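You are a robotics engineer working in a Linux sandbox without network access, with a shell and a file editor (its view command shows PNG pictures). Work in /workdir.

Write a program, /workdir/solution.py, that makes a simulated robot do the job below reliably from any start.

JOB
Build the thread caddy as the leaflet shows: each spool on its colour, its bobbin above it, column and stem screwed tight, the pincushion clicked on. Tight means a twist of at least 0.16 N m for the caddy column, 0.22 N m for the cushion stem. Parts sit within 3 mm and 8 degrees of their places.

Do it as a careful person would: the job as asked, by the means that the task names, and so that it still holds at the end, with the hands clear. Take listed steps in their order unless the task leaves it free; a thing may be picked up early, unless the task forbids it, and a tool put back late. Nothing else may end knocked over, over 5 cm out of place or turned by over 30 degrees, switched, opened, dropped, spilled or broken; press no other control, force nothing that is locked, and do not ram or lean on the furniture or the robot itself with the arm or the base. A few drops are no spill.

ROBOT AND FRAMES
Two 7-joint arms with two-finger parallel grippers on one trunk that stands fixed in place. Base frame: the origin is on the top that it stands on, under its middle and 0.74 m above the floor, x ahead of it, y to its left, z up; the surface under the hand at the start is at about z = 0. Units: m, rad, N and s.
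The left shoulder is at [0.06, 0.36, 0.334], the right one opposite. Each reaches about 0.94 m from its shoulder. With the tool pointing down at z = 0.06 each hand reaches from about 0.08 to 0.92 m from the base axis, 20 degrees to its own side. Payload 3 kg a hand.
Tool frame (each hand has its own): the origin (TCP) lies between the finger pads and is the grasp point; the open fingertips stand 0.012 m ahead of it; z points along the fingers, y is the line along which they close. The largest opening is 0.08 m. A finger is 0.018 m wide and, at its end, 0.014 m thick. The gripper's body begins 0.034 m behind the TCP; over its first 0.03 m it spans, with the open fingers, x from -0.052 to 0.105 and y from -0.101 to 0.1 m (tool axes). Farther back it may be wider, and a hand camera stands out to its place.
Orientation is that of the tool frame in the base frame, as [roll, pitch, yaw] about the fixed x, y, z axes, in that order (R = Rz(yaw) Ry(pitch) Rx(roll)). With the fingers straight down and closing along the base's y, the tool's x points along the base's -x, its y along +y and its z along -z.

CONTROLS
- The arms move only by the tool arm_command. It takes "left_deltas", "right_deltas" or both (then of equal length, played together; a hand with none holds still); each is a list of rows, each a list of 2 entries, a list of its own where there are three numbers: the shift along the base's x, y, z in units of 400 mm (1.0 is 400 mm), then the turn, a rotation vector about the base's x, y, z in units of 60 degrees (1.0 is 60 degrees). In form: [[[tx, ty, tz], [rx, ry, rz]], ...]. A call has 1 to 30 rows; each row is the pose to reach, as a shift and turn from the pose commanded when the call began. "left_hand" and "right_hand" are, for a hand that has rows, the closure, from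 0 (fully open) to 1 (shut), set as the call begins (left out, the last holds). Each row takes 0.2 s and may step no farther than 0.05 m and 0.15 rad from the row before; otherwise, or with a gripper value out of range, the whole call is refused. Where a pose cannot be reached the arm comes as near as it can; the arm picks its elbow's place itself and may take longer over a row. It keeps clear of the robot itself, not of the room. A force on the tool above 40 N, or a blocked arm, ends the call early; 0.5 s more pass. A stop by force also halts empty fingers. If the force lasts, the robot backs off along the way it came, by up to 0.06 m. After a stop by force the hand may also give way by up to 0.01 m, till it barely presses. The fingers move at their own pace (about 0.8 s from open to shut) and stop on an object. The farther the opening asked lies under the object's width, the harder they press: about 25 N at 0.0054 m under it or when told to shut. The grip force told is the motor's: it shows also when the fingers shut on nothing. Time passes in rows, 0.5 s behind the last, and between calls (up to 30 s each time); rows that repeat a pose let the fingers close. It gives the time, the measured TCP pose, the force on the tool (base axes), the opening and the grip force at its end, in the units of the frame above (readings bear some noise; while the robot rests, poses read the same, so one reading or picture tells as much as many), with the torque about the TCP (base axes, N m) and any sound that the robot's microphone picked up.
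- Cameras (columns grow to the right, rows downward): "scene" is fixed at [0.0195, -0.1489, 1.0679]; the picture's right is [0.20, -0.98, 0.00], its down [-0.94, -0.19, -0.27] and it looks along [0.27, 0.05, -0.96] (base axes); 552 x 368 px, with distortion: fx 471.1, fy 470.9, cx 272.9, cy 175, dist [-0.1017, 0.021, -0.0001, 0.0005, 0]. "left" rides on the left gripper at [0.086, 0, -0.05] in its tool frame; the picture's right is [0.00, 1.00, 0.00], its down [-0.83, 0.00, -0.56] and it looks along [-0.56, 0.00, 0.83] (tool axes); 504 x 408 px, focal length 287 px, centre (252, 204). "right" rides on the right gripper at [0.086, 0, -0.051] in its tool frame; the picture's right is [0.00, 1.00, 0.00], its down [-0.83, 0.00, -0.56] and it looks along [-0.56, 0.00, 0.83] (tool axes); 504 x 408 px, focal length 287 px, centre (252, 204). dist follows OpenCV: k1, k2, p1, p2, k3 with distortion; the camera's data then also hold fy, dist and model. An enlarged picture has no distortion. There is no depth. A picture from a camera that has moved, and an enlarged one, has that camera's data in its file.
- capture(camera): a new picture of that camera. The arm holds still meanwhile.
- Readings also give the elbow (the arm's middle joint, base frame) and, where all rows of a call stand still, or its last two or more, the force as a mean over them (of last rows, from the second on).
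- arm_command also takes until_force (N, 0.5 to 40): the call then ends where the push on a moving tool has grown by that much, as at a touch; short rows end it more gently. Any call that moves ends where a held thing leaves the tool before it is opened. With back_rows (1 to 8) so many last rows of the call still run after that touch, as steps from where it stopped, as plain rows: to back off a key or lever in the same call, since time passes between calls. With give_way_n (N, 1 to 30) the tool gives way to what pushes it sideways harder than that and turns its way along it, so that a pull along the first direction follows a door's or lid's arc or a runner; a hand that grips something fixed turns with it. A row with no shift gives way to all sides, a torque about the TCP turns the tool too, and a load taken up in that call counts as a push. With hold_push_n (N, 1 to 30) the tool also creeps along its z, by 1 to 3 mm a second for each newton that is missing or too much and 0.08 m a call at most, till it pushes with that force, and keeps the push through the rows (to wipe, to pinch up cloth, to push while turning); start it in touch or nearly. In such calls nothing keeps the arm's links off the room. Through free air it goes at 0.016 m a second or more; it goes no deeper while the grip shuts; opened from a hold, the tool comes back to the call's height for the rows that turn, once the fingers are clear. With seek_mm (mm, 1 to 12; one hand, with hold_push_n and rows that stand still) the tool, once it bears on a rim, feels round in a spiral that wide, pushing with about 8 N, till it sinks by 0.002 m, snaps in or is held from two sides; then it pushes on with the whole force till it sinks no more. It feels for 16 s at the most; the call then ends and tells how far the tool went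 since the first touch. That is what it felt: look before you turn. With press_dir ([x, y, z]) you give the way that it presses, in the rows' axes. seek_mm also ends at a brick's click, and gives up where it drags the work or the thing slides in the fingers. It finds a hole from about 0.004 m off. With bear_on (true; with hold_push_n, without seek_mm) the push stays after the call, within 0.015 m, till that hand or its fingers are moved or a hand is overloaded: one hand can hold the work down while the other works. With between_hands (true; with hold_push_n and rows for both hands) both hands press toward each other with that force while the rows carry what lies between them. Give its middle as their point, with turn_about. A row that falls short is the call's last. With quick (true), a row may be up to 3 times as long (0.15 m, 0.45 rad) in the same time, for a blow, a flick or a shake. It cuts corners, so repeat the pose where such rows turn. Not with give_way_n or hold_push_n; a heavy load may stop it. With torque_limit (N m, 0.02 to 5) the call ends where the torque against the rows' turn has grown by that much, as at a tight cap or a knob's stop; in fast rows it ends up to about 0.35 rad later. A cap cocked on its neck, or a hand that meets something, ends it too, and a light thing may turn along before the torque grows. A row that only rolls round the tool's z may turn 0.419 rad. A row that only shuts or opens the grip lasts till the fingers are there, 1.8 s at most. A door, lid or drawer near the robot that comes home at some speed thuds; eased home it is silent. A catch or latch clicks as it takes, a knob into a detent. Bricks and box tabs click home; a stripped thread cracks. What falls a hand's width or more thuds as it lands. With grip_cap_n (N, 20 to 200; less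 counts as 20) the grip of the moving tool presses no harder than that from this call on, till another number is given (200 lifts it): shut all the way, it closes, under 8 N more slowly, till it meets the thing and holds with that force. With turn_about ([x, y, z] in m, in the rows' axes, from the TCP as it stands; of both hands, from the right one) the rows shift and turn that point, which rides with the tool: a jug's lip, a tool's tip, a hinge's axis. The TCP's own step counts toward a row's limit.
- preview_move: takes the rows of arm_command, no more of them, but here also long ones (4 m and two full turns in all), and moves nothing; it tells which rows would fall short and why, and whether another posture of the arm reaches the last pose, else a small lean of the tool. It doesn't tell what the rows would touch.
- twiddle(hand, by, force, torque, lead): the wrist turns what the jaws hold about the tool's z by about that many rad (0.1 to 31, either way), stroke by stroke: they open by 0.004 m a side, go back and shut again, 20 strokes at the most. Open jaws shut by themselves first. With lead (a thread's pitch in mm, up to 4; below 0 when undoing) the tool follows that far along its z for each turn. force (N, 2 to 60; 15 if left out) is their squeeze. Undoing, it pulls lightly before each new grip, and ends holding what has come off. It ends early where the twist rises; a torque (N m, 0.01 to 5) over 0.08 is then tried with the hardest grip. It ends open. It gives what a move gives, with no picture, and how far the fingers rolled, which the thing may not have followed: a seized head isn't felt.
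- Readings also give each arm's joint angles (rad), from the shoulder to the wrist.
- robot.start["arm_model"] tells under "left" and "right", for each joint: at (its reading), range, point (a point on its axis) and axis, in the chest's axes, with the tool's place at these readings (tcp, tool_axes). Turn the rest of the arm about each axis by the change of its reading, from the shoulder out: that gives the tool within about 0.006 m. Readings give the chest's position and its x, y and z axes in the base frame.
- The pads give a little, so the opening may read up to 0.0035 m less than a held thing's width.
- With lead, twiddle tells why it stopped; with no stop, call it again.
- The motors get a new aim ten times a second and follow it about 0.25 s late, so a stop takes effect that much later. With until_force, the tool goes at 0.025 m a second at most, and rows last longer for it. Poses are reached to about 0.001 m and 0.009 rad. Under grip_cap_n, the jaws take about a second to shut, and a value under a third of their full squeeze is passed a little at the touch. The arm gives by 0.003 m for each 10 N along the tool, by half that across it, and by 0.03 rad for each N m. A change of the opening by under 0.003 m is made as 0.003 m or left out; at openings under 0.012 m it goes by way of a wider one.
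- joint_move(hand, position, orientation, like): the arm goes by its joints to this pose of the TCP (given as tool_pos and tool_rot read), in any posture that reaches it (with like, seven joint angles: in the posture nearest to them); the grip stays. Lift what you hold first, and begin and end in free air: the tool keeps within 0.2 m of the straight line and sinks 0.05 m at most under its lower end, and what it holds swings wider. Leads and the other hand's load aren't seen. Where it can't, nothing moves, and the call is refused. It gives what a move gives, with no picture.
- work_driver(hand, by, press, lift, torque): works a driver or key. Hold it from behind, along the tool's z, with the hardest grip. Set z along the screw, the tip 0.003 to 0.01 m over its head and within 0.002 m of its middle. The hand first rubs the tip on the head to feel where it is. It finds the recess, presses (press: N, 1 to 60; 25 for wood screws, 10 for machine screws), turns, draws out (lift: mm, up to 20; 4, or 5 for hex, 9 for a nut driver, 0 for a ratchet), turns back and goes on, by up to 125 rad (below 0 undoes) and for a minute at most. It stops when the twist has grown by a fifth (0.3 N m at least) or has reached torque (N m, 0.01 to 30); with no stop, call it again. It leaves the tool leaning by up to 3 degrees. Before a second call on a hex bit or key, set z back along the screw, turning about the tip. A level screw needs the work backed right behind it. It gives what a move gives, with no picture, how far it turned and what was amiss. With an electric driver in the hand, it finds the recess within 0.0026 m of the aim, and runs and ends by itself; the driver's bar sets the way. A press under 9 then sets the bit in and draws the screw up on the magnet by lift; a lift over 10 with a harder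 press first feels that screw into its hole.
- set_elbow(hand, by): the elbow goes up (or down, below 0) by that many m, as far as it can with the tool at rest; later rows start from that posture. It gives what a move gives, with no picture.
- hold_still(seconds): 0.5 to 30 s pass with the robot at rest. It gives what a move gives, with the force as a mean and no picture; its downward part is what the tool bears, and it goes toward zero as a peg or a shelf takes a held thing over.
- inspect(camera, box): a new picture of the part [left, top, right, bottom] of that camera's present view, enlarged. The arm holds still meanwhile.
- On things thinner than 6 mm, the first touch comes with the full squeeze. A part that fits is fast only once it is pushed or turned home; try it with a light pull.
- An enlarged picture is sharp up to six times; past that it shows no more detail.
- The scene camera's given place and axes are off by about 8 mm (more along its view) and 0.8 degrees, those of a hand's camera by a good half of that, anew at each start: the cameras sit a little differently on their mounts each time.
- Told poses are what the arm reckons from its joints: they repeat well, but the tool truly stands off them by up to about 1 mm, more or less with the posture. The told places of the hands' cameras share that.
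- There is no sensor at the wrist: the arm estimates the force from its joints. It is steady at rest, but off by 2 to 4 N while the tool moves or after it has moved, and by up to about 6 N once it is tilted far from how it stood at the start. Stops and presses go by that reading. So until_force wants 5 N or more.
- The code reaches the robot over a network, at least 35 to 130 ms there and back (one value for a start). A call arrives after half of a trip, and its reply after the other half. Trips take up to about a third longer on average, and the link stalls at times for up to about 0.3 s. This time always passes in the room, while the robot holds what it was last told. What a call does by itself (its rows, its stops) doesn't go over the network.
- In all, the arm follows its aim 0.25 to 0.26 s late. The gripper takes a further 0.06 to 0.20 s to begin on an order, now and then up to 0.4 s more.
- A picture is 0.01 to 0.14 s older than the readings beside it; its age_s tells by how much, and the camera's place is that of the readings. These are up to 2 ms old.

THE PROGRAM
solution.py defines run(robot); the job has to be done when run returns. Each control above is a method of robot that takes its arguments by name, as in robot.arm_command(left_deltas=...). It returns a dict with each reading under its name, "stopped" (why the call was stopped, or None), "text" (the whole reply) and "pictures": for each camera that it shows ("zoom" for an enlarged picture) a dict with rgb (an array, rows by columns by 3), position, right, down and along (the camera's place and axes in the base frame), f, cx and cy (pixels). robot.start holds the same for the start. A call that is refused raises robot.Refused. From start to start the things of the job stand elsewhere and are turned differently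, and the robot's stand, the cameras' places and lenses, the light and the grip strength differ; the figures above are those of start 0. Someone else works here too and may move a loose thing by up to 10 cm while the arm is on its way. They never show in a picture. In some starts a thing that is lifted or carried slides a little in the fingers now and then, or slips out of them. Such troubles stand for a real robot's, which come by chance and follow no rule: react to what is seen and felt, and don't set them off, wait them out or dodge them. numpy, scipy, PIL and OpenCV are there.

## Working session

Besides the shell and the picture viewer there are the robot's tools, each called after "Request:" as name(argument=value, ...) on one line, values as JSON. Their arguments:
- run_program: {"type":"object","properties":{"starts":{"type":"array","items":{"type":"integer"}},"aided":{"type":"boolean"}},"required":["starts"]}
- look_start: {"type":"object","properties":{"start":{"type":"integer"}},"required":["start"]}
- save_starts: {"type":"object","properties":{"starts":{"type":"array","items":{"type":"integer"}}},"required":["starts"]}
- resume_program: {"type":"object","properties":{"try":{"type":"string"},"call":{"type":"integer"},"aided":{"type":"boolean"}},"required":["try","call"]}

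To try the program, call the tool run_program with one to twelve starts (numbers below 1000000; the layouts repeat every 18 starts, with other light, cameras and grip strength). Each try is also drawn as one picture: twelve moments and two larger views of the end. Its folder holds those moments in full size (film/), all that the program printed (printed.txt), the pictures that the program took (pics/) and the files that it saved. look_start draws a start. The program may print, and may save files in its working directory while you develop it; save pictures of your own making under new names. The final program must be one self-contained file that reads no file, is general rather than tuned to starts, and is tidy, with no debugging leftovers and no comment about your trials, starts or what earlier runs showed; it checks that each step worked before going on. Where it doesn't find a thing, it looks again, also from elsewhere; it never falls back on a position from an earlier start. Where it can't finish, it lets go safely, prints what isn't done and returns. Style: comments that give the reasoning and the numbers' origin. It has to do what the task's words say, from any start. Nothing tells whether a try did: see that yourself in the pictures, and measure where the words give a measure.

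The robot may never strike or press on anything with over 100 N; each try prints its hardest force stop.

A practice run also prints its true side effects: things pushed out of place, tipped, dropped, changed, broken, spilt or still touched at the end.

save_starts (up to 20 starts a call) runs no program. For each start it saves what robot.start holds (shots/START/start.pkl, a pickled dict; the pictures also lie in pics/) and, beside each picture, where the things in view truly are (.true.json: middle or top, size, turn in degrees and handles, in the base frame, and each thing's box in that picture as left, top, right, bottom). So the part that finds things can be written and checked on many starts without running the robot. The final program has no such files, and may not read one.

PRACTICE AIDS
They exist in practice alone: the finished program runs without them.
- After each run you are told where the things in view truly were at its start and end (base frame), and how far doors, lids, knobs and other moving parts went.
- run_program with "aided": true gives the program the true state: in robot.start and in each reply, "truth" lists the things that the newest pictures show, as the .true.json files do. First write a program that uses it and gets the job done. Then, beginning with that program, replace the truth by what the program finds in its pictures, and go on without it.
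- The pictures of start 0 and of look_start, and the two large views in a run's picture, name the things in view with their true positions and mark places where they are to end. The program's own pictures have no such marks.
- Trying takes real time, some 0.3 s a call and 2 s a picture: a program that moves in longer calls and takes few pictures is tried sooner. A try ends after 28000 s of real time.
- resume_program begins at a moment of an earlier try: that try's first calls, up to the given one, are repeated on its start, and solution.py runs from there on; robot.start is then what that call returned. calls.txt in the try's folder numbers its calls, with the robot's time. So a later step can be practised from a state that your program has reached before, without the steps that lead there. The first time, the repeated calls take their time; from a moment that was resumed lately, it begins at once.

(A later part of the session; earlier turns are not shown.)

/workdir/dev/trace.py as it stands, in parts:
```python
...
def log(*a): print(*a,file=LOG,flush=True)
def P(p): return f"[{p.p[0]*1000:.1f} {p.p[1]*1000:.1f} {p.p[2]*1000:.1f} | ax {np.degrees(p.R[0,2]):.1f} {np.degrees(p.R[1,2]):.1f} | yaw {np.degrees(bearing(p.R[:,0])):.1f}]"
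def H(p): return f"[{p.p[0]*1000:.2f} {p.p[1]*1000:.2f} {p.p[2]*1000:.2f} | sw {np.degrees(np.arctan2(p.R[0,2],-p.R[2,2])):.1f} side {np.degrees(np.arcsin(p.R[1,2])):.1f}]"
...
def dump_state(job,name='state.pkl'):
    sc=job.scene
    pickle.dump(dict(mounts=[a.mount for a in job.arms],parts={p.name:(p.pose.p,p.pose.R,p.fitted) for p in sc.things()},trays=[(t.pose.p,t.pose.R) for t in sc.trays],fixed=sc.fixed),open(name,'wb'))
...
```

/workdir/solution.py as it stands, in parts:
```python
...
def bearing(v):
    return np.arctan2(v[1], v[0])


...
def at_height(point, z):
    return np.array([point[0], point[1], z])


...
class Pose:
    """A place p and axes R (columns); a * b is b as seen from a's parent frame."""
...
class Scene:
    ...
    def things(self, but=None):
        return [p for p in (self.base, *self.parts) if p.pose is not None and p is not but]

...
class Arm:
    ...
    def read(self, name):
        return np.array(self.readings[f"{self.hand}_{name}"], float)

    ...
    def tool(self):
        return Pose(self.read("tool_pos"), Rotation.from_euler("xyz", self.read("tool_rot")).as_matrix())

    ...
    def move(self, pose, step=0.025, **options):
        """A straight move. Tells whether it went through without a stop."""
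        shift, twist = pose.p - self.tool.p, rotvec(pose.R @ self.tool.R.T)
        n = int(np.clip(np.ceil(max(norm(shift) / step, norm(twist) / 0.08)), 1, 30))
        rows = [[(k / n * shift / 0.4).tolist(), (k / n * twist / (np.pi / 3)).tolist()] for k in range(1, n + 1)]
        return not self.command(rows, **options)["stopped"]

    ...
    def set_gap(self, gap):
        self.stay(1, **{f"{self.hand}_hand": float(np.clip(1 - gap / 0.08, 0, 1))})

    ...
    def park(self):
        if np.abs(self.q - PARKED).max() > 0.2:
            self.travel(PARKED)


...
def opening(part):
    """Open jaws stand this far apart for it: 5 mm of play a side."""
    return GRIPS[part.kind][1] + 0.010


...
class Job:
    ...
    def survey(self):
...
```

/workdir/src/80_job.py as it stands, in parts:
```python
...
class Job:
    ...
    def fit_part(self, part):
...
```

```bash
cd /workdir; cat src/80_job.py dev/trace.py dev/s12.py dev/t.py dev/v.py dev/mk.sh dev/s5.py
```

```text
# ---------------------------------------------------------------- the job

# Places of the TCP, heading and pitch from which the cameras see the whole table
# from two sides, well above the leaflet.
STATIONS = {"left": (((0.40, 0.45, 0.36), 0, -0.45), ((0.40, 0.12, 0.36), 0, -0.45),
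                     ((0.42, 0.00, 0.37), np.pi, -0.15), ((0.42, 0.40, 0.37), np.pi, -0.15)),
            "right": (((0.40, -0.30, 0.36), 0, -0.45), ((0.40, 0.00, 0.36), 0, -0.45),
                      ((0.42, 0.20, 0.37), np.pi, -0.15), ((0.42, -0.25, 0.37), np.pi, -0.15))}


class Job:
    def __init__(self, robot):
        readings = dict(robot.start)
        self.scene = Scene([Chain(robot.start, hand).shoulder for hand in HANDS])
        self.arms = left, right = [Arm(robot, hand, readings, self.scene) for hand in HANDS]
        left.other, right.other = right, left

    # ---- getting to know the table

    def overview(self, arm):
        arm.other.park()
        views = []
        for place, heading, pitch in STATIONS[arm.hand]:
            postures = arm.chain.postures(Pose(place, hand_axes(heading, pitch)))
            arm.travel(postures[arm.chain.strain(postures).argmin()])
            views.append(arm.look())
        return views

    def survey(self):
        scene, base = self.scene, self.scene.base
        for arm in self.arms:
            arm.move(Pose(at_height(arm.tool.p, 0.4), arm.tool.R))
        views = {arm: self.overview(arm) for arm in self.arms}
        everything = sum(views.values(), [])
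        scene.find_base(everything)
        for arm in self.arms:
            arm.mount, base.pose = calibrate(views[arm], base)
        scene.find_trays(everything)
        # Near views from four sides tell a shift of the camera from a turn of it.
        for arm in reversed(self.arms):
            arm.other.park()
            for heading in np.radians([180, 90, 0, -90]):
                q = viewpoint(arm, base.pose.p + 0.04 * Z, 0.24, heading + np.radians([0, -30, 30]))
                if q is not None:
                    arm.travel(q)
                    views[arm].append(arm.look(base.pose(base.skin)))
            arm.mount, base.pose = calibrate(views[arm], base)
        scene.find_parts(everything)

    # ---- measuring

    def locate(self, arm, part):
        """Measures a loose part from where the hand stands."""
        view = arm.look(part.pose(part.middle + 1.2 * (part.skin - part.middle)))
        others = self.scene.near(part.pose.p, part)
        pose = slide(view, part, part.pose, 0.010, others)
        pose = fit([view], part, pose, [0.01, 0.01, 0.5 * MM, 0, 0, 0.1], others, part.pose)
        if agreement(view, part, pose, others) < 0.45:
            part.pose = None
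            raise Setback("it is not where it was")
        part.pose = pose

    def measure_hold(self, arm, view):
        """How the load sits in the fingers. It can have slid or swung between the pads."""
        part, expected = arm.load, arm.tool * arm.hold
        options = []
        for swing in (0, -0.12, 0.12, -0.3, 0.3):
            guess = arm.tool * Pose(0 * Z, spin(Y, swing)) * arm.hold
            guess = slide(view, part, guess, 0.008)
            spread = [3 * MM, 1 * MM, 3 * MM, 0.005, 0.1, 0.005]
            pose = fit([view], part, guess, spread, prior=expected, axes=arm.tool.R)
            options.append((agreement(view, part, pose), pose))
        score, pose = max(options, key=lambda o: o[0])
        arm.hold = arm.tool.inverse() * pose
        return score

    def measure_anchor(self, view, part, arm):
        """Measures the piece of the caddy that the part goes on."""
        anchor = part.anchor
        others = self.scene.near(anchor.pose.p, anchor)
        if arm.load:
            others.append(arm.load.at(arm.tool * arm.hold))
        pose = slide(view, anchor, anchor.pose, 0.006, others)
        turning = 0.02 if anchor.kind in ("base", "tier") else 0
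        pose = fit([view], anchor, pose, [3 * MM, 3 * MM, 0.7 * MM, 0, 0, turning], others, anchor.pose)
        score = agreement(view, anchor, pose, others)
        if score < 0.4:
            raise Setback(f"the {anchor.name} is not where it was")
        self.scene.shift_caddy(anchor, pose)
        return score

    # ---- handling

    def take(self, way, part):
        arm, planned = way.arm, part.pose
        grip = planned.inverse() * way.tool
        arm.other.park()
        arm.set_gap(opening(part))
        arm.travel(way.above)
        self.locate(arm, part)
        # A second look from just above it is sharper, and shows whether it is still there.
        near = (part.pose(part.skin)[:, 2].max() + 0.025 - way.tool.p[2]) * Z
        arm.move((part.pose * grip).shifted(near))
        self.locate(arm, part)
        tool = part.pose * grip
        arm.settle(tool.shifted(near - 0.008 * Z))
        if arm.feel(tool) > 2.5 * MM:
            raise Setback("the fingers met something beside it")
        arm.set_gap(0)
        arm.load, arm.hold, part.pose = part, arm.tool.inverse() * part.pose, None
        self.check_grip(arm)
        arm.move(Pose(at_height(tool.p, arm.chain.pose(way.above).p[2]), tool.R))
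        self.check_grip(arm)

    def check_grip(self, arm):
        if arm.gap < 0.5 * GRIPS[arm.load.kind][1]:
            arm.load = None
            raise Setback("it is not in the fingers")

    def look_at_load(self, arm, more=np.zeros((0, 3))):
        self.check_grip(arm)
        view = arm.look(np.vstack([(arm.tool * arm.hold)(arm.load.skin), more]))
        self.measure_hold(arm, view)
        return view

    def aligned(self, arm, home, keep_turn):
        """The tool pose that has the load stand at home."""
        now = arm.tool * arm.hold
        return Pose(home.p, home.R if keep_turn else shortest_turn(now.axis, Z) @ now.R) * arm.hold.inverse()

    def set_down(self, way, part, spot):
        arm = way.arm
        arm.travel(way.above)
        self.look_at_load(arm)
        tool = self.aligned(arm, spot, False)
        arm.move(tool.shifted(0.012 * Z))
        arm.feel(tool.shifted(-0.5 * MM * Z), 2 * MM)
        self.let_go(way, Pose(spot.p, (arm.tool * arm.hold).R))

    def let_go(self, way, pose):
        arm, part = way.arm, way.arm.load
        arm.set_gap(opening(part))
        arm.load, part.pose = None, Pose(pose.p, shortest_turn(pose.axis, Z) @ pose.R)
        arm.move(Pose(at_height(arm.aim.p, arm.chain.pose(way.above).p[2]), arm.aim.R))

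    def put_on(self, way, part):
        arm, keyed = way.arm, part.kind == "tier"
        arm.travel(way.above)
        self.look_at_load(arm)
        arm.move(self.aligned(arm, part.home, keyed).shifted((part.pin + LOOK_RISE) * Z))
        pin = part.home(np.vstack([circle(0.03, h) for h in (part.pin - 0.035, part.pin)]))
        self.measure_anchor(self.look_at_load(arm, pin), part, arm)
        tool = self.aligned(arm, part.home, keyed)
        arm.settle(tool.shifted((part.pin + 0.003) * Z))
        short = arm.feel(tool.shifted(max(part.pin - 0.006, 0) * Z), 1.5 * MM)
        short = arm.feel(tool.shifted(way.drop * Z))
        if part.kind in SCREWS:
            self.screw(arm, part)
        elif part.kind == "cushion":
            self.click(arm, part)
        self.let_go(way, Pose(part.home.p, (arm.tool * arm.hold).R if keyed else part.home.R))
        self.check_seat(arm, part)

    def screw(self, arm, part):
        arm.stay(3, hold_push_n=6)
        for _ in range(5):
            reply = arm.call("twiddle", hand=arm.hand, by=20, force=20, torque=SCREWS[part.kind], lead=1.25)
            arm.aim = arm.tool
            if "rose to the torque" in (reply["stopped"] or ""):
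                return
        raise Setback("it does not get tight")

    def click(self, arm, part):
        for push in (10, 18, 26, 30):
            arm.stay(8, hold_push_n=push)
        arm.aim = arm.tool

    def check_seat(self, arm, part):
        view = arm.look(part.pose(part.middle + 1.4 * (part.skin - part.middle)))
        others = self.scene.near(part.pose.p, part)
        pose = slide(view, part, part.pose, 0.004, others)
        pose = fit([view], part, pose, [0.6 * MM, 0.6 * MM, 5 * MM, 0, 0, 0.1], others, part.pose)
        part.fitted = True
        if part.kind == "tier":
            part.pose = Pose(part.pose.p, pose.R)
        return agreement(view, part, pose, others), pose.p - part.home.p

    def fit_part(self, part):
        transfer = best_transfer(self.arms, part)
        if transfer is None:
            for spot in free_spots(self.scene, self.arms, part)[:6]:
                if best_transfer(self.arms, part.at(spot)) and (transfer := best_transfer(self.arms, part, spot)):
                    self.take(transfer[0], part)
                    self.set_down(transfer[1], part, spot)
                    return self.fit_part(part)
            raise Setback("no grip reaches it")
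        self.take(transfer[0], part)
        self.put_on(transfer[1], part)



# ======== dev tracing
import pickle,time,functools
np.set_printoptions(precision=2,suppress=True,linewidth=200)
LOG=open('log.txt','w'); NSHOT=[0]; NCALL=[0]
def log(*a): print(*a,file=LOG,flush=True)
def P(p): return f"[{p.p[0]*1000:.1f} {p.p[1]*1000:.1f} {p.p[2]*1000:.1f} | ax {np.degrees(p.R[0,2]):.1f} {np.degrees(p.R[1,2]):.1f} | yaw {np.degrees(bearing(p.R[:,0])):.1f}]"
def H(p): return f"[{p.p[0]*1000:.2f} {p.p[1]*1000:.2f} {p.p[2]*1000:.2f} | sw {np.degrees(np.arctan2(p.R[0,2],-p.R[2,2])):.1f} side {np.degrees(np.arcsin(p.R[1,2])):.1f}]"
_call=Arm.call
def call(self,control,**a):
    NCALL[0]+=1
    try: r=_call(self,control,**a)
    except Exception as e: log('  REFUSED',NCALL[0],control,e); raise
    if control not in('capture','inspect'):
        o={k:v for k,v in a.items() if not k.endswith('deltas') and k not in('hand','position','orientation','like')}
        dq=np.abs(self.q-a['like']).max() if 'like' in a else 0
        log(f"  c{NCALL[0]} t{r.get('time',0):.0f} {self.hand[0]} {control[:5]} {o or ''} -> {self.tool.p*1000} gap {self.gap*1000:.1f} F{self.read('ft_force')} g{self.read('grasp_force'):.0f}",f'dq {dq:.2f}' if dq>.15 else '',r['stopped'] or '',r.get('sound') or '')
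        if r['stopped'] or control=='twiddle' or 'hold_push_n' in a or 'sound' in r['text'] or 'heard' in r['text']: log('     TEXT',' '.join(l for l in r['text'].split('\n') if not l.startswith(('left_','right_','chest','time'))))
    return r
Arm.call=call
_look=Arm.look
def look(self,points=None):
    v=_look(self,points)
    pic=dict(rgb=v.rgb,f=v.f,cx=v.centre[0]+.5,cy=v.centre[1]+.5,position=v.told.p,right=v.told.R[:,0],down=v.told.R[:,1],along=v.told.R[:,2])
    sc=self.scene
    pic.update(cam=self.hand,tag='full' if points is None else 'zoom',read={k:x for k,x in self.readings.items() if k.startswith(('left_','right_'))},mount=self.mount,truth=self.readings.get('truth'),
       scene={p.name:(p.pose.p,p.pose.R,p.fitted) for p in sc.things()},load=self.load and (self.load.name,self.hold.p,self.hold.R))
    pickle.dump(pic,open('shot%03d.pkl'%NSHOT[0],'wb')); NCALL[0]+=0; log(f'  shot {NSHOT[0]} f {v.f:.0f}'); v.n=NSHOT[0]; NSHOT[0]+=1
    return v
Arm.look=look
def dump_state(job,name='state.pkl'):
    sc=job.scene
    pickle.dump(dict(mounts=[a.mount for a in job.arms],parts={p.name:(p.pose.p,p.pose.R,p.fitted) for p in sc.things()},trays=[(t.pose.p,t.pose.R) for t in sc.trays],fixed=sc.fixed),open(name,'wb'))
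def part_named(job,n): return next(p for p in job.scene.parts if p.name==n)
from s5 import *
class FakeRobot:
    def __init__(s,st): s.start=pickle.load(open(f'/workdir/shots/{st}/start.pkl','rb'))
def world(st):
    rb=FakeRobot(st); rd=dict(rb.start)
    sc=Scene([Chain(rb.start,h).shoulder for h in HANDS]); arms=[Arm(rb,h,rd,sc) for h in HANDS]; arms[0].other,arms[1].other=arms[1],arms[0]
    for h in HANDS: rd[h+'_joint angles']=PARKED
    try: d=pickle.load(open(f'../tmp/scene{st}.pkl','rb'))
    except FileNotFoundError:
        S,V,B,out=prep(st); sc.base.pose=B.pose; sc.find_trays(V); sc.find_parts(V)
        d=([(p.pose.p,p.pose.R) if p.pose else None for p in (sc.base,*sc.parts)],[(t.pose.p,t.pose.R) for t in sc.trays],sc.fixed); pickle.dump(d,open(f'../tmp/scene{st}.pkl','wb'))
    for p,x in zip((sc.base,*sc.parts),d[0]): p.pose=x and Pose(*x)
    sc.trays=[Part('tray').at(Pose(*x)) for x in d[1]]
    if len(sc.trays)==2: sc.fixed=np.vstack([POST,*(PEDESTAL+np.r_[a.chain.shoulder[:2],0,0] for a in arms),as_balls(sc.trays[0].pose(LEAFLET_ROOM),3*MM),as_balls(sc.trays[1].pose(CLOTH_ROOM),3*MM)])
    return sc,arms
def desc(w): 
    return f"{w.arm.hand[0]} {w.cost:.2f} hd {np.degrees(bearing(-w.tool.R[:,0])):4.0f} p {np.arcsin(-w.tool.R[2,0]):.2f} q3 {w.above[2]:.1f} q5 {w.above[4]:.1f} d{w.drop*1000:.0f}"
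if __name__=='__main__':
  for st in map(int,sys.argv[1:]):
    sc,arms=world(st); sc.surveyed=True; print('START',st,sc.base.pose.p,len(sc.trays),len(sc.balls()))
    for part in sc.parts:
        t=time.time(); line=f'{part.name:14}'
        if part.pose is not None:
            line+=f'{part.pose.p[:2]}'
            T=best_transfer(arms,part)
            if T is None:
                for k,spot in enumerate(free_spots(sc,arms,part)[:6]):
                    was=part.pose; part.pose=spot; T=best_transfer(arms,part); part.pose=was
                    T0=T and best_transfer(arms,part,spot)
                    if T0: line+=f' RELAY{k} {spot.p[:2]} {desc(T0[0])} > {desc(T0[1])} ||'; break
                else: T=None
            line+=f' {desc(T[0])} > {desc(T[1])}' if T else ' FAIL'
        else: line+=' MISSING'
        print(line,f'{time.time()-t:.1f}s',flush=True); part.pose=part.home; part.fitted=True
import glob,sys
exec(''.join(open(f).read() for f in sorted(glob.glob('/workdir/src/[0-8]*.py'))))
from v import *
np.set_printoptions(precision=2,suppress=True,linewidth=170)
CAL3={'right':np.r_[np.array([3,-2.1,7])*MM,np.radians([.64,-.28,-.1])],'left':np.r_[np.array([-2.9,.7,-2.1])*MM,np.radians([-.1,-.17,.35])]}
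def mkview(s,mount=None):
    h=s['cam']; r=s['read']
    tool=Pose(r[h+'_tool_pos'],Rotation.from_euler('xyz',r[h+'_tool_rot']).as_matrix())
    return View(s,h,tool,r[h+'_finger_gap'],CAL3[h] if mount is None else mount)
def draw(view,items,others=(),k=1):
    im=cv2.resize(view.rgb,None,fx=k,fy=k,interpolation=cv2.INTER_CUBIC)
    for part,pose,*col in items:
        _,px,_=outline(view,part,pose,[o for o in others if o is not part])
        for p in (px+0.5)*k-0.5: cv2.circle(im,tuple(np.round(p*16).astype(int)),10,col[0] if col else (0,255,255),-1,cv2.LINE_AA,4)
    return im
import sys,pickle,glob,cv2,numpy as np
def load(run,start='*'):
    d=glob.glob(f'/workdir/runs/{int(run):03d}_start{start}')[0]
    return [pickle.load(open(f,'rb')) for f in sorted(glob.glob(d+'/**/shot*.pkl',recursive=True))]
def grid(ims,cols,out='/workdir/tmp/a.png',scale=1,labels=None):
    h=max(i.shape[0] for i in ims); w=max(i.shape[1] for i in ims)
    rows=(len(ims)+cols-1)//cols
    G=np.zeros((rows*h,cols*w,3),np.uint8)
    for k,i in enumerate(ims):
        i=np.ascontiguousarray(i).copy()
        if labels: cv2.putText(i,str(labels[k]),(4,16),0,0.5,(255,255,0),1,cv2.LINE_AA)
        G[k//cols*h:k//cols*h+i.shape[0],k%cols*w:k%cols*w+i.shape[1]]=i
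    if scale!=1: G=cv2.resize(G,None,fx=scale,fy=scale,interpolation=cv2.INTER_AREA if scale<1 else cv2.INTER_CUBIC)
    cv2.imwrite(out,G[:,:,::-1])
if __name__=='__main__':
    S=load(sys.argv[1]); idx=eval(sys.argv[2]) if len(sys.argv)>2 else range(len(S))
    idx=[i for i in idx if i<len(S)]
    grid([S[i]['rgb'] for i in idx],int(sys.argv[3]) if len(sys.argv)>3 else 3,scale=float(sys.argv[4]) if len(sys.argv)>4 else 1,labels=[f"{i} {S[i]['tag']}" for i in idx])
#!/bin/bash
cat /workdir/src/[0-8]*.py "$@" > /workdir/solution.py
from t import *
import time,json,pickle
RUNS={0:9,7:9,**{s:10 for s in (1,2,4,6,8,10,11,14,16,17)}}
def truth(st,S):
    T={}
    for f in glob.glob(f'/workdir/shots/{st}/pics/*.true.json'):
        for t in json.load(open(f))['things']: T[(t['name'],tuple(t['centre']))]=t
    for s in S:
        for t in s['truth'] or []: T[(t['name'],tuple(t['centre']))]=t
    return list(T.values())
def prep(st,tags=('full',)):
    S=load(RUNS[st],st); V=[mkview(s,np.zeros(6)) for s in S if s['tag'] in tags]
    full=[v for v in V if v.f<300]
    B=Part('base')
    sc,pose,v=max(((s,p,v) for v in full[1::4] for s,p in search(v,B,upright(np.radians(np.arange(0,72,6)),0),1)),key=lambda h:h[0])
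    B.pose=by_dots([v],fit([v],B,pose,[.004,.004,0,0,0,.1]),LOWER)
    out={}
    for h in HANDS:
        out[h]=calibrate([v for v in V if v.hand==h],B)
    B.pose=out['left'][1]
    return S,V,B,out
if __name__=='__main__':
  for st in map(int,sys.argv[1:]):
    for tags in (('full',),('quad',)):
        if tags==('quad',): tags=('full','quad')
        t=time.time(); S,V,B,out=prep(st,tags)
        for h in HANDS: m,p,n=out[h]; print(st,tags[-1],h,m[:3]*1000,np.degrees(m[3:]),p.p*1000,round(np.degrees(bearing(p.R[:,0])),2),n,round(time.time()-t,1))
```

View /workdir/start0/pics/000_scene.png

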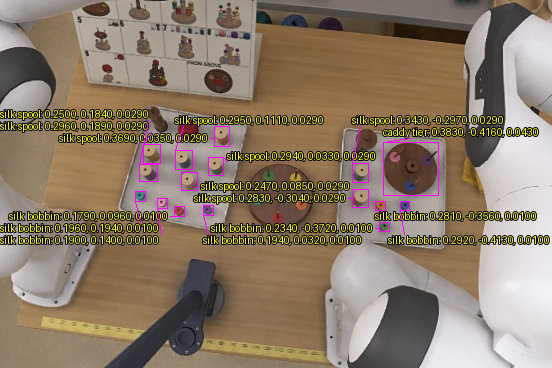

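```bash
cd /workdir; cat >> dev/trace.py <<'EOF'
def traced(cls,name,after):
    f=getattr(cls,name)
    def g(self,*a,**k):
        r=f(self,*a,**k); 
        try: after(self,r,*a,**k)
        except Exception as e: log('trace error',name,repr(e))
        return r
    setattr(cls,name,g)
def desc(w): 
    return f"{w.arm.hand[0]} {w.cost:.2f} hd {np.degrees(bearing(-w.tool.R[:,0])):4.0f} p {np.arcsin(-w.tool.R[2,0]):.2f} d{w.drop*1000:.0f}"
EOF
cat > dev/e8.py <<'EOF'
traced(Job,'locate',lambda s,r,arm,part: log('  LOCATE',part.name,P(part.pose)))
traced(Job,'measure_hold',lambda s,r,arm,view: log(f'  HOLD {r:.2f}',H(arm.hold)))
traced(Job,'measure_anchor',lambda s,r,view,part,arm: log(f'  ANCHOR {r:.2f}',P(part.anchor.pose)))
traced(Job,'check_seat',lambda s,r,arm,part: log(f'  SEAT {r[0]:.2f}',r[1]*1000,P(part.pose)))
_feel=Arm.feel
def feel(self,pose,step=0.005):
    r=_feel(self,pose,step); log(f'  FEEL left {r*1000:.1f}'); return r
Arm.feel=feel
_bt=best_transfer
def best_transfer(arms,part,spot=None,limit=2*WORST):
    t=time.process_time(); r=_bt(arms,part,spot,limit); log('  PLAN',part.name,spot and P(spot),r and (desc(r[0]),desc(r[1])),f'{time.process_time()-t:.1f}s'); return r
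def run(robot):
    job=Job(robot); job.survey(); dump_state(job)
    log('MOUNTS',[a.mount*1000 for a in job.arms])
    for p in job.scene.things(): log(p.name,P(p.pose))
    fails=0
    for part in job.scene.parts:
        log('==== ',part.name)
        if part.pose is None: print('missing',part.name); continue
        try: job.fit_part(part)
        except Setback as e:
            print(part.name,e); log('SETBACK',e); fails+=1
            if part.kind in('column','tier','stem') or fails>3: break
            for arm in job.arms:
                if arm.load: arm.set_gap(opening(part)); arm.load=None
                arm.aim=arm.tool
                if arm.tool.p[2]<0.3: arm.move(Pose(at_height(arm.tool.p,0.3),arm.tool.R))
    for arm in job.arms: arm.park()
EOF
dev/mk.sh dev/trace.py dev/e8.py; python3 -c "import ast;ast.parse(open('solution.py').read())"
```

```text
(no output)
```

Request:
run_program(starts=[3,0,1,2])

```text
start 3: the program ran to its end; ended at 590 s after 303 calls; force stops 0; side effects: caddy tier is still touched; picture: runs/012_start3/film.png
truly, at the start (base frame, m): caddy tier middle [0.361, -0.217, 0.043], turned -97.0 degrees; silk spool middle [0.287, -0.087, 0.029], turned -97.0 degrees; silk bobbin middle [0.33, 0.33, 0.01], turned 86.0 degrees; silk spool middle [0.455, 0.26, 0.029], turned -97.0 degrees; silk bobbin middle [0.256, -0.172, 0.01], turned -179.0 degrees; silk spool middle [0.399, 0.421, 0.029], turned -97.0 degrees; silk bobbin middle [0.157, -0.222, 0.006], turned 26.0 degrees; silk spool middle [0.38, 0.266, 0.029], turned -97.0 degrees; silk bobbin middle [0.246, -0.067, 0.01], turned -75.0 degrees; silk spool middle [0.346, -0.093, 0.029], turned -97.0 degrees; silk bobbin middle [0.3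, 0.437, 0.01], turned -97.0 degrees; silk spool middle [0.389, 0.343, 0.029], turned -97.0 degrees; silk bobbin middle [0.208, -0.15, 0.01], turned -86.0 degrees; silk spool middle [0.344, 0.399, 0.029], turned -97.0 degrees; silk bobbin middle [0.288, 0.289, 0.01], turned -83.0 degrees; silk spool middle [0.335, 0.289, 0.029], turned 76.0 degrees
truly, at the end (base frame, m): caddy tier middle [0.197, 0.761, 0.376], turned 15.0 degrees; silk spool middle [0.246, 0.099, 0.075], turned 39.0 degrees; silk bobbin middle [0.33, 0.33, 0.01], turned 86.0 degrees; silk spool middle [0.277, 0.045, 0.047], turned 126.0 degrees; silk spool middle [0.337, 0.058, 0.047], turned 179.0 degrees; silk spool middle [0.345, 0.119, 0.047], turned 128.0 degrees; silk spool middle [0.262, 0.129, 0.036], turned -38.0 degrees; silk bobbin middle [0.3, 0.437, 0.01], turned -97.0 degrees; silk spool middle [0.389, 0.343, 0.029], turned -97.0 degrees; silk bobbin middle [0.208, -0.15, 0.01], turned -86.0 degrees; silk spool middle [0.344, 0.399, 0.029], turned -97.0 degrees; silk bobbin middle [0.288, 0.289, 0.01], turned -83.0 degrees; silk spool middle [0.335, 0.289, 0.029], turned 76.0 degrees; silk bobbin middle [0.289, 0.384, 0.01], turned -97.0 degrees; caddy column middle [0.299, 0.093, 0.083], turned -138.0 degrees; cushion stem middle [0.411, -0.103, 0.047], turned -97.0 degrees
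teal bobbin the right arm can't go there: it found no way there; nothing moved
red bobbin the right arm can't go there: it found no way there; nothing moved
tier the column is not where it was

start 0: the program ran to its end; ended at 447 s after 205 calls; force stops 0; side effects: none; picture: runs/012_start0/film.png
truly, at the start (base frame, m): caddy tier middle [0.383, -0.416, 0.043], turned -85.0 degrees; silk spool middle [0.283, -0.304, 0.029], turned -85.0 degrees; silk bobbin middle [0.179, 0.096, 0.01], turned -173.0 degrees; silk spool middle [0.369, 0.035, 0.029], turned -91.0 degrees; silk bobbin middle [0.281, -0.356, 0.01], turned 88.0 degrees; silk spool middle [0.296, 0.189, 0.029], turned -91.0 degrees; silk spool middle [0.294, 0.033, 0.029], turned -91.0 degrees; silk bobbin middle [0.234, -0.372, 0.01], turned 5.0 degrees; silk spool middle [0.343, -0.297, 0.029], turned -85.0 degrees; silk bobbin middle [0.196, 0.194, 0.01], turned -91.0 degrees; silk spool middle [0.295, 0.111, 0.029], turned -91.0 degrees; silk bobbin middle [0.292, -0.413, 0.01], turned 23.0 degrees; silk spool middle [0.25, 0.184, 0.029], turned -117.0 degrees; silk bobbin middle [0.194, 0.032, 0.01], turned -91.0 degrees; silk spool middle [0.247, 0.085, 0.029], turned -75.0 degrees; silk bobbin middle [0.19, 0.14, 0.01], turned -91.0 degrees
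truly, at the end (base frame, m): caddy tier middle [0.383, -0.416, 0.043], turned -85.0 degrees; silk spool middle [0.283, -0.304, 0.029], turned -85.0 degrees; silk bobbin middle [0.179, 0.096, 0.01], turned -173.0 degrees; silk spool middle [0.245, -0.178, 0.047], turned 166.0 degrees; silk bobbin middle [0.281, -0.356, 0.01], turned 88.0 degrees; silk spool middle [0.303, -0.153, 0.047], turned -145.0 degrees; silk spool middle [0.298, -0.09, 0.047], turned 155.0 degrees; silk spool middle [0.236, -0.076, 0.047], turned -98.0 degrees; silk bobbin middle [0.196, 0.194, 0.01], turned -91.0 degrees; silk spool middle [0.295, 0.111, 0.029], turned -91.0 degrees; silk bobbin middle [0.292, -0.413, 0.01], turned 23.0 degrees; silk spool middle [0.25, 0.184, 0.029], turned -117.0 degrees; silk bobbin middle [0.194, 0.032, 0.01], turned -91.0 degrees; silk spool middle [0.247, 0.085, 0.029], turned -75.0 degrees; silk bobbin middle [0.19, 0.14, 0.01], turned -91.0 degrees; caddy column middle [0.258, -0.125, 0.083], turned -51.0 degrees
red spool the left arm can't go there: it found no way there; nothing moved
teal bobbin the right arm can't go there: it found no way there; nothing moved
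green bobbin the left arm can't go there: it found no way there; nothing moved
yellow bobbin the right arm can't go there: it found no way there; nothing moved

start 1: the program ran to its end; ended at 490 s after 234 calls; force stops 1, the hardest at 43 N; side effects: caddy bobbin orange is still touched; picture: runs/012_start1/film.png
truly, at the start (base frame, m): caddy tier middle [0.386, -0.203, 0.043], turned -94.0 degrees; silk spool middle [0.305, -0.076, 0.029], turned -94.0 degrees; silk bobbin middle [0.341, 0.274, 0.01], turned -30.0 degrees; silk spool middle [0.458, 0.278, 0.029], turned -94.0 degrees; silk bobbin middle [0.26, -0.099, 0.01], turned 75.0 degrees; silk spool middle [0.394, 0.437, 0.029], turned -94.0 degrees; silk bobbin middle [0.184, -0.278, 0.006], turned 37.0 degrees; silk spool middle [0.383, 0.281, 0.029], turned -94.0 degrees; silk bobbin middle [0.296, -0.155, 0.01], turned -38.0 degrees; silk spool middle [0.365, -0.079, 0.029], turned -94.0 degrees; silk bobbin middle [0.295, 0.448, 0.01], turned -94.0 degrees; silk spool middle [0.388, 0.359, 0.029], turned -94.0 degrees; silk bobbin middle [0.236, -0.16, 0.01], turned 12.0 degrees; silk spool middle [0.34, 0.413, 0.029], turned -94.0 degrees; silk bobbin middle [0.261, 0.355, 0.01], turned 132.0 degrees; silk spool middle [0.333, 0.318, 0.029], turned -94.0 degrees
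truly, at the end (base frame, m): caddy tier middle [0.386, -0.203, 0.043], turned -94.0 degrees; silk spool middle [0.257, 0.109, 0.047], turned 40.0 degrees; silk bobbin middle [0.341, 0.274, 0.01], turned -30.0 degrees; silk spool middle [0.3, 0.069, 0.105], turned 173.0 degrees; silk bobbin middle [0.229, 0.792, 0.399], turned -109.0 degrees; silk spool middle [0.348, 0.07, 0.047], turned 152.0 degrees; silk bobbin middle [0.184, -0.278, 0.006], turned 37.0 degrees; silk spool middle [0.354, 0.132, 0.047], turned 140.0 degrees; silk bobbin middle [0.296, -0.155, 0.01], turned -38.0 degrees; silk spool middle [0.297, 0.156, 0.047], turned -170.0 degrees; silk bobbin middle [0.295, 0.448, 0.01], turned -94.0 degrees; silk spool middle [0.388, 0.359, 0.029], turned -94.0 degrees; silk spool middle [0.34, 0.413, 0.029], turned -94.0 degrees; silk bobbin middle [0.261, 0.355, 0.01], turned 132.0 degrees; silk spool middle [0.333, 0.318, 0.029], turned -94.0 degrees; silk bobbin middle [0.286, 0.395, 0.01], turned -94.0 degrees
teal bobbin the right arm can't go there: it found no way there; nothing moved
green bobbin it is not where it was
yellow bobbin the left arm can't go there: it found no way there; nothing moved
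orange bobbin the left hand met something

start 2: the program ran to its end; ended at 603 s after 320 calls; force stops 0; side effects: caddy tier is still touched; picture: runs/012_start2/film.png
truly, at the start (base frame, m): caddy tier middle [0.446, -0.255, 0.043], turned -79.0 degrees; silk spool middle [0.346, -0.155, 0.029], turned 44.0 degrees; silk bobbin middle [0.262, 0.251, 0.01], turned -89.0 degrees; silk spool middle [0.438, 0.204, 0.029], turned -89.0 degrees; silk bobbin middle [0.337, -0.225, 0.01], turned 94.0 degrees; silk spool middle [0.36, 0.356, 0.029], turned -89.0 degrees; silk bobbin middle [0.181, -0.345, 0.006], turned 160.0 degrees; silk spool middle [0.363, 0.2, 0.029], turned -89.0 degrees; silk bobbin middle [0.281, -0.162, 0.01], turned -79.0 degrees; silk spool middle [0.394, -0.141, 0.029], turned -79.0 degrees; silk bobbin middle [0.249, 0.361, 0.01], turned -122.0 degrees; silk spool middle [0.362, 0.278, 0.029], turned -89.0 degrees; silk bobbin middle [0.323, -0.272, 0.01], turned -166.0 degrees; silk spool middle [0.309, 0.327, 0.029], turned -89.0 degrees; silk bobbin middle [0.263, 0.212, 0.01], turned 120.0 degrees; silk spool middle [0.31, 0.232, 0.029], turned -89.0 degrees
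truly, at the end (base frame, m): caddy tier middle [0.182, 0.789, 0.375], turned 94.0 degrees; silk spool middle [0.26, 0.018, 0.047], turned -129.0 degrees; silk bobbin middle [0.261, 0.018, 0.078], turned -165.0 degrees; silk spool middle [0.301, -0.029, 0.047], turned 170.0 degrees; silk bobbin middle [0.302, -0.028, 0.078], turned 33.0 degrees; silk spool middle [0.359, -0.005, 0.047], turned -13.0 degrees; silk bobbin middle [0.181, -0.345, 0.006], turned 160.0 degrees; silk spool middle [0.354, 0.057, 0.047], turned 148.0 degrees; silk bobbin middle [0.314, 0.049, 0.028], turned 151.0 degrees; silk spool middle [0.006, 0.247, 0.014], turned 140.0 degrees; silk bobbin middle [0.249, 0.361, 0.01], turned -122.0 degrees; silk spool middle [0.362, 0.278, 0.029], turned -89.0 degrees; silk bobbin middle [0.323, -0.272, 0.01], turned -166.0 degrees; silk spool middle [0.309, 0.327, 0.029], turned -89.0 degrees; silk bobbin middle [0.263, 0.212, 0.01], turned 120.0 degrees; silk spool middle [0.31, 0.232, 0.029], turned -89.0 degrees
teal bobbin the right arm can't go there: it found no way there; nothing moved
yellow bobbin the left arm can't go there: it found no way there; nothing moved
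tier the column is not where it was
```

View /workdir/runs/012_start3/film.png

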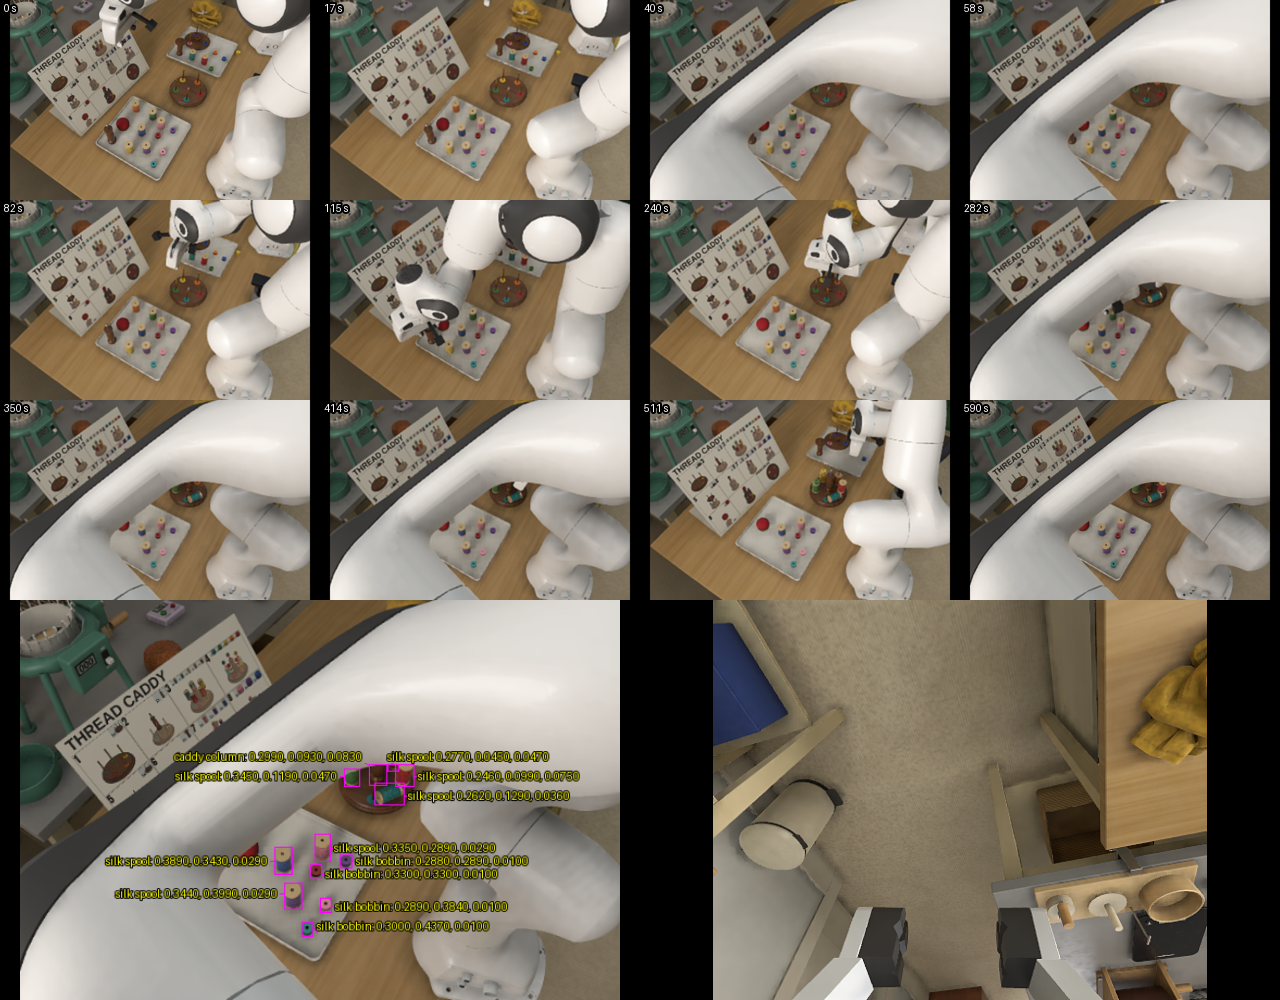

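```bash
cd /workdir/runs/012_start3; ls; sed -n '/MOUNTS/,/==== *green spool/p' log.txt | cut -c1-330
```

```text
calls.txt
film
film.png
log.txt
pics
printed.txt
shot000.pkl
shot001.pkl
shot002.pkl
shot003.pkl
shot004.pkl
shot005.pkl
shot006.pkl
shot007.pkl
shot008.pkl
shot009.pkl
shot010.pkl
shot011.pkl
shot012.pkl
shot013.pkl
shot014.pkl
shot015.pkl
shot016.pkl
shot017.pkl
shot018.pkl
shot019.pkl
shot020.pkl
shot021.pkl
shot022.pkl
shot023.pkl
shot024.pkl
shot025.pkl
shot026.pkl
shot027.pkl
shot028.pkl
shot029.pkl
shot030.pkl
shot031.pkl
shot032.pkl
shot033.pkl
shot034.pkl
shot035.pkl
shot036.pkl
shot037.pkl
shot038.pkl
shot039.pkl
shot040.pkl
shot041.pkl
shot042.pkl
shot043.pkl
shot044.pkl
shot045.pkl
shot046.pkl
shot047.pkl
shot048.pkl
shot049.pkl
shot050.pkl
shot051.pkl
shot052.pkl
shot053.pkl
shot054.pkl
shot055.pkl
shot056.pkl
shot057.pkl
shot058.pkl
shot059.pkl
shot060.pkl
shot061.pkl
shot062.pkl
shot063.pkl
shot064.pkl
solution.py
state.pkl
MOUNTS [array([-2.89, -1.31, -2.74, -6.48, -4.45,  7.69]), array([ 3.47, -2.65,  5.96,  9.15, -7.06, -1.17])]
base [298.2 92.7 0.4 | ax 0.0 0.0 | yaw -6.7]
column [475.7 414.2 4.0 | ax 0.0 0.0 | yaw -0.9]
teal spool [344.9 -92.1 4.0 | ax 0.0 0.0 | yaw -1.6]
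green spool [378.9 266.2 4.0 | ax 0.0 0.0 | yaw -0.6]
yellow spool [397.7 421.4 4.0 | ax 0.0 0.0 | yaw -1.8]
orange spool [454.0 259.7 4.0 | ax 0.0 0.0 | yaw 0.2]
red spool [285.5 -87.0 4.0 | ax 0.0 0.0 | yaw -1.0]
teal bobbin [299.1 436.7 4.0 | ax 0.0 0.0 | yaw 1.6]
green bobbin [245.3 -67.5 4.0 | ax 0.0 0.0 | yaw -0.4]
yellow bobbin [156.3 -222.0 0.0 | ax 0.0 0.0 | yaw -2.8]
orange bobbin [255.5 -172.8 4.0 | ax 0.0 0.0 | yaw -1.3]
red bobbin [329.4 330.4 4.0 | ax 0.0 0.0 | yaw -0.9]
tier [360.2 -217.9 4.0 | ax 0.0 0.0 | yaw -7.0]
stem [409.8 -102.8 4.0 | ax 0.0 0.0 | yaw 0.4]
pink spool [334.6 289.5 4.0 | ax 0.0 0.0 | yaw 2.2]
purple spool [342.8 399.6 4.0 | ax 0.0 0.0 | yaw 0.3]
blue spool [388.4 343.6 4.0 | ax 0.0 0.0 | yaw 1.2]
pink bobbin [287.3 384.0 4.0 | ax 0.0 0.0 | yaw -0.3]
purple bobbin [287.4 289.3 4.0 | ax 0.0 0.0 | yaw 1.1]
blue bobbin [207.7 -151.3 4.0 | ax 0.0 0.0 | yaw -0.0]
cushion [467.0 344.0 4.0 | ax 0.0 0.0 | yaw -1.6]
====  column
  PLAN column None ('l 0.16 hd  -30 p 0.00 d0', 'l 0.76 hd  -86 p 0.00 d0') 0.5s
  c54 t107 l arm_c {'left_hand': 0.48750000000000004} -> [292.6 100.6 197.1] gap 41.0 F[ 0.2 -0.6 -0.4] g0   
  c55 t108 l joint  -> [420.2 225.6 184.9] gap 41.0 F[ 0.3  0.5 -0.8] g0   
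  c56 t110 l joint  -> [475.4 414.3 175.4] gap 41.0 F[ 0.2 -0.5  0.1] g0   
  shot 16 f 723
  LOCATE column [476.0 414.1 3.9 | ax 0.0 0.0 | yaw -2.0]
  c58 t111 l arm_c  -> [476.1 414.2 150.5] gap 41.0 F[-0.7  0.4 -0.2] g0   
  shot 17 f 580
  LOCATE column [476.2 414.0 4.1 | ax 0.0 0.0 | yaw -1.8]
  c60 t112 l arm_c  -> [476.2 414.2 143.2] gap 41.0 F[ 0.4 -0.8 -0.3] g0   
  c61 t115 l arm_c {'until_force': 7} -> [476.2 414.4  94.8] gap 41.0 F[ 0.6 -0.1  0.4] g0   
  FEEL left 0.5
  c62 t116 l arm_c {'left_hand': 1.0} -> [476.  414.4  94.9] gap 28.8 F[ 0.6 -0.1  0.5] g40   
  c63 t118 l arm_c  -> [475.6 413.8 175.1] gap 28.8 F[ 0.8 -0.5 -1.5] g40   
  c64 t119 l joint  -> [426.8 222.2 218.3] gap 28.8 F[ 0.6  0.4 -0.3] g40   
  c65 t121 l joint  -> [298.   92.5 252.4] gap 28.8 F[ 0.   0.9 -1.1] g40   
  shot 18 f 465
  HOLD 0.72 [-0.11 0.07 91.57 | sw -0.6 side 0.0]
  c67 t123 l arm_c  -> [298.1  93.6 147.5] gap 28.8 F[ 0.  -0.1 -0.5] g40   
  shot 19 f 376
  HOLD 0.69 [0.10 -0.15 91.30 | sw -0.7 side 0.2]
  ANCHOR 0.85 [298.3 92.7 -0.1 | ax 0.0 0.0 | yaw -6.7]
  c69 t124 l arm_c  -> [298.3  93.9 125.8] gap 28.8 F[ 0.1  0.  -1. ] g40   
  c70 t126 l arm_c {'until_force': 7} -> [298.8  93.3 118. ] gap 28.8 F[ 0.4 -0.5 -0.3] g40  stopped in row 7 (left hand): the force on the tool changed by as much as was asked; the commanded pose now lies on the row's line, as far along as the tool got 
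     TEXT left joints allow a turn about the tool's z of: [2.967, -2.793] stopped in row 7 (left hand): the force on the tool changed by as much as was asked; the commanded pose now lies on the row's line, as far along as the tool got
  FEEL left 2.0
  c71 t128 l arm_c {'until_force': 7} -> [298.7  93.3 118. ] gap 28.8 F[ 0.8 -0.7 -0.2] g40  stopped in row 1 (left hand): the force on the tool changed by as much as was asked; the commanded pose now lies on the row's line, as far along as the tool got 
     TEXT left joints allow a turn about the tool's z of: [2.967, -2.793] stopped in row 1 (left hand): the force on the tool changed by as much as was asked; the commanded pose now lies on the row's line, as far along as the tool got
  FEEL left 4.9
  c72 t129 l arm_c {'hold_push_n': 6} -> [298.7  93.4 118. ] gap 28.8 F[ 3.  -0.4  4. ] g40   
     TEXT left joints allow a turn about the tool's z of: [2.967, -2.793]
  c73 t194 l twidd {'by': 20, 'force': 20, 'torque': 0.2, 'lead': 1.25} -> [298.9  92.8 114.5] gap 45.1 F[-0.1 -0.9  0.3] g0   
     TEXT fingers rolled: 18.326 strokes: 7
  c74 t240 l twidd {'by': 20, 'force': 20, 'torque': 0.2, 'lead': 1.25} -> [298.9  92.7 111.4] gap 44.9 F[ 0.3 -0.4 -0.3] g0  the twist at the wrist rose to the torque asked for 
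     TEXT fingers rolled: 6.353 strokes: 5 stopped: the twist at the wrist rose to the torque asked for
  c75 t241 l arm_c {'left_hand': 0.48750000000000004} -> [298.9  92.7 111.4] gap 40.8 F[ 0.3 -0.5 -0.3] g0   
  c76 t243 l arm_c  -> [298.1  92.5 253. ] gap 40.8 F[-0.4  0.2 -0.6] g0   
  shot 20 f 910
  SEAT 0.65 [0.11 0.03 0.75] [298.3 92.7 21.9 | ax 0.0 0.0 | yaw -6.7]
====  teal spool
  PLAN teal spool None ('r 0.65 hd  140 p 0.00 d0', 'r 0.73 hd   75 p 0.00 d0') 1.9s
  c78 t247 l joint  -> [453.2 287.8 304.7] gap 40.8 F[-0.6 -0.7 -0.1] g0   
  c79 t248 l joint  -> [440.7 569.5 356.5] gap 40.8 F[ 0.  -0.3  0.2] g0   
  c80 t250 l joint  -> [227.5 792.5 407.5] gap 40.8 F[-0.7 -0.4 -0.4] g0   
  c81 t252 r arm_c {'right_hand': 0.5125} -> [ 228.1 -792.7  407.6] gap 39.1 F[-1.  -0.9  0.1] g0   
  c82 t254 r joint  -> [ 458.8 -602.   303. ] gap 39.1 F[-1.2 -0.9 -1.1] g0   
  c83 t256 r joint  -> [ 497.7 -314.   208.3] gap 39.1 F[-0.7 -1.4  0.2] g0   
  c84 t258 r joint  -> [344.5 -91.8 128.7] gap 39.1 F[-0.1 -0.4 -0.6] g0   
  shot 21 f 1009
  LOCATE teal spool [345.8 -92.7 4.1 | ax 0.0 0.0 | yaw -1.7]
  c86 t259 r arm_c  -> [346.  -92.2  78.7] gap 39.1 F[-0.6 -0.9 -0.6] g0   
  shot 22 f 705
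  LOCATE teal spool [345.9 -92.6 4.2 | ax 0.0 0.0 | yaw -1.7]
  c88 t260 r arm_c  -> [346.  -92.2  71.5] gap 39.1 F[-0.9 -0.7  0.7] g0   
  c89 t261 r arm_c {'until_force': 7} -> [345.9 -92.7  48.6] gap 39.1 F[-0.1  0.2  0. ] g0   
  FEEL left 0.6
  c90 t262 r arm_c {'right_hand': 1.0} -> [346.  -92.7  48.7] gap 28.3 F[0.  0.3 0.1] g40   
  c91 t264 r arm_c  -> [345.5 -93.2 128.7] gap 28.3 F[ 0.3 -0.6 -0.5] g41   
  c92 t267 r joint  -> [287.5 145.4 175.1] gap 27.8 F[ 0.1 -0.5  0. ] g40   
  shot 23 f 623
  HOLD 0.51 [7.19 -0.83 43.77 | sw -5.7 side 0.1]
  c94 t268 r arm_c  -> [287.7 146.8 159.6] gap 27.8 F[-1.5 -1.1 -0.1] g40   
  shot 24 f 400
  HOLD 0.58 [9.73 -0.56 41.00 | sw -10.7 side 0.2]
  ANCHOR 0.88 [297.6 93.1 -0.3 | ax 0.0 0.0 | yaw -6.6]
  c96 t269 r arm_c  -> [287.3 147.2 135.1] gap 27.8 F[-0.8  0.4  0.5] g40   
  c97 t271 r arm_c {'until_force': 7} -> [287.4 147.  135.1] gap 27.8 F[0.4 0.3 0.4] g40  stopped in row 4 (right hand): the force on the tool changed by as much as was asked; the commanded pose now lies on the row's line, as far along as the tool got 
     TEXT right joints allow a turn about the tool's z of: [2.967, -4.189] stopped in row 4 (right hand): the force on the tool changed by as much as was asked; the commanded pose now lies on the row's line, as far along as the tool got
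  FEEL left 9.3
  c98 t272 r arm_c {'until_force': 7} -> [287.4 147.2 135.1] gap 27.8 F[-0.2 -0.3  0. ] g40  stopped in row 2 (right hand): the force on the tool changed by as much as was asked; the commanded pose now lies on the row's line, as far along as the tool got 
     TEXT right joints allow a turn about the tool's z of: [2.967, -4.189] stopped in row 2 (right hand): the force on the tool changed by as much as was asked; the commanded pose now lies on the row's line, as far along as the tool got
  FEEL left 71.3
  c99 t273 r arm_c {'right_hand': 0.5125} -> [287.5 147.2 135. ] gap 38.9 F[-0.1 -0.2 -0.8] g0   
  c100 t274 r arm_c  -> [287.3 146.7 174.9] gap 38.9 F[-1.3 -0.6 -1.1] g0   
  shot 25 f 893
  SEAT 0.07 [-1.44  0.55  1.22] [287.1 145.0 21.7 | ax 0.0 0.0 | yaw -6.6]
====  green spool
```

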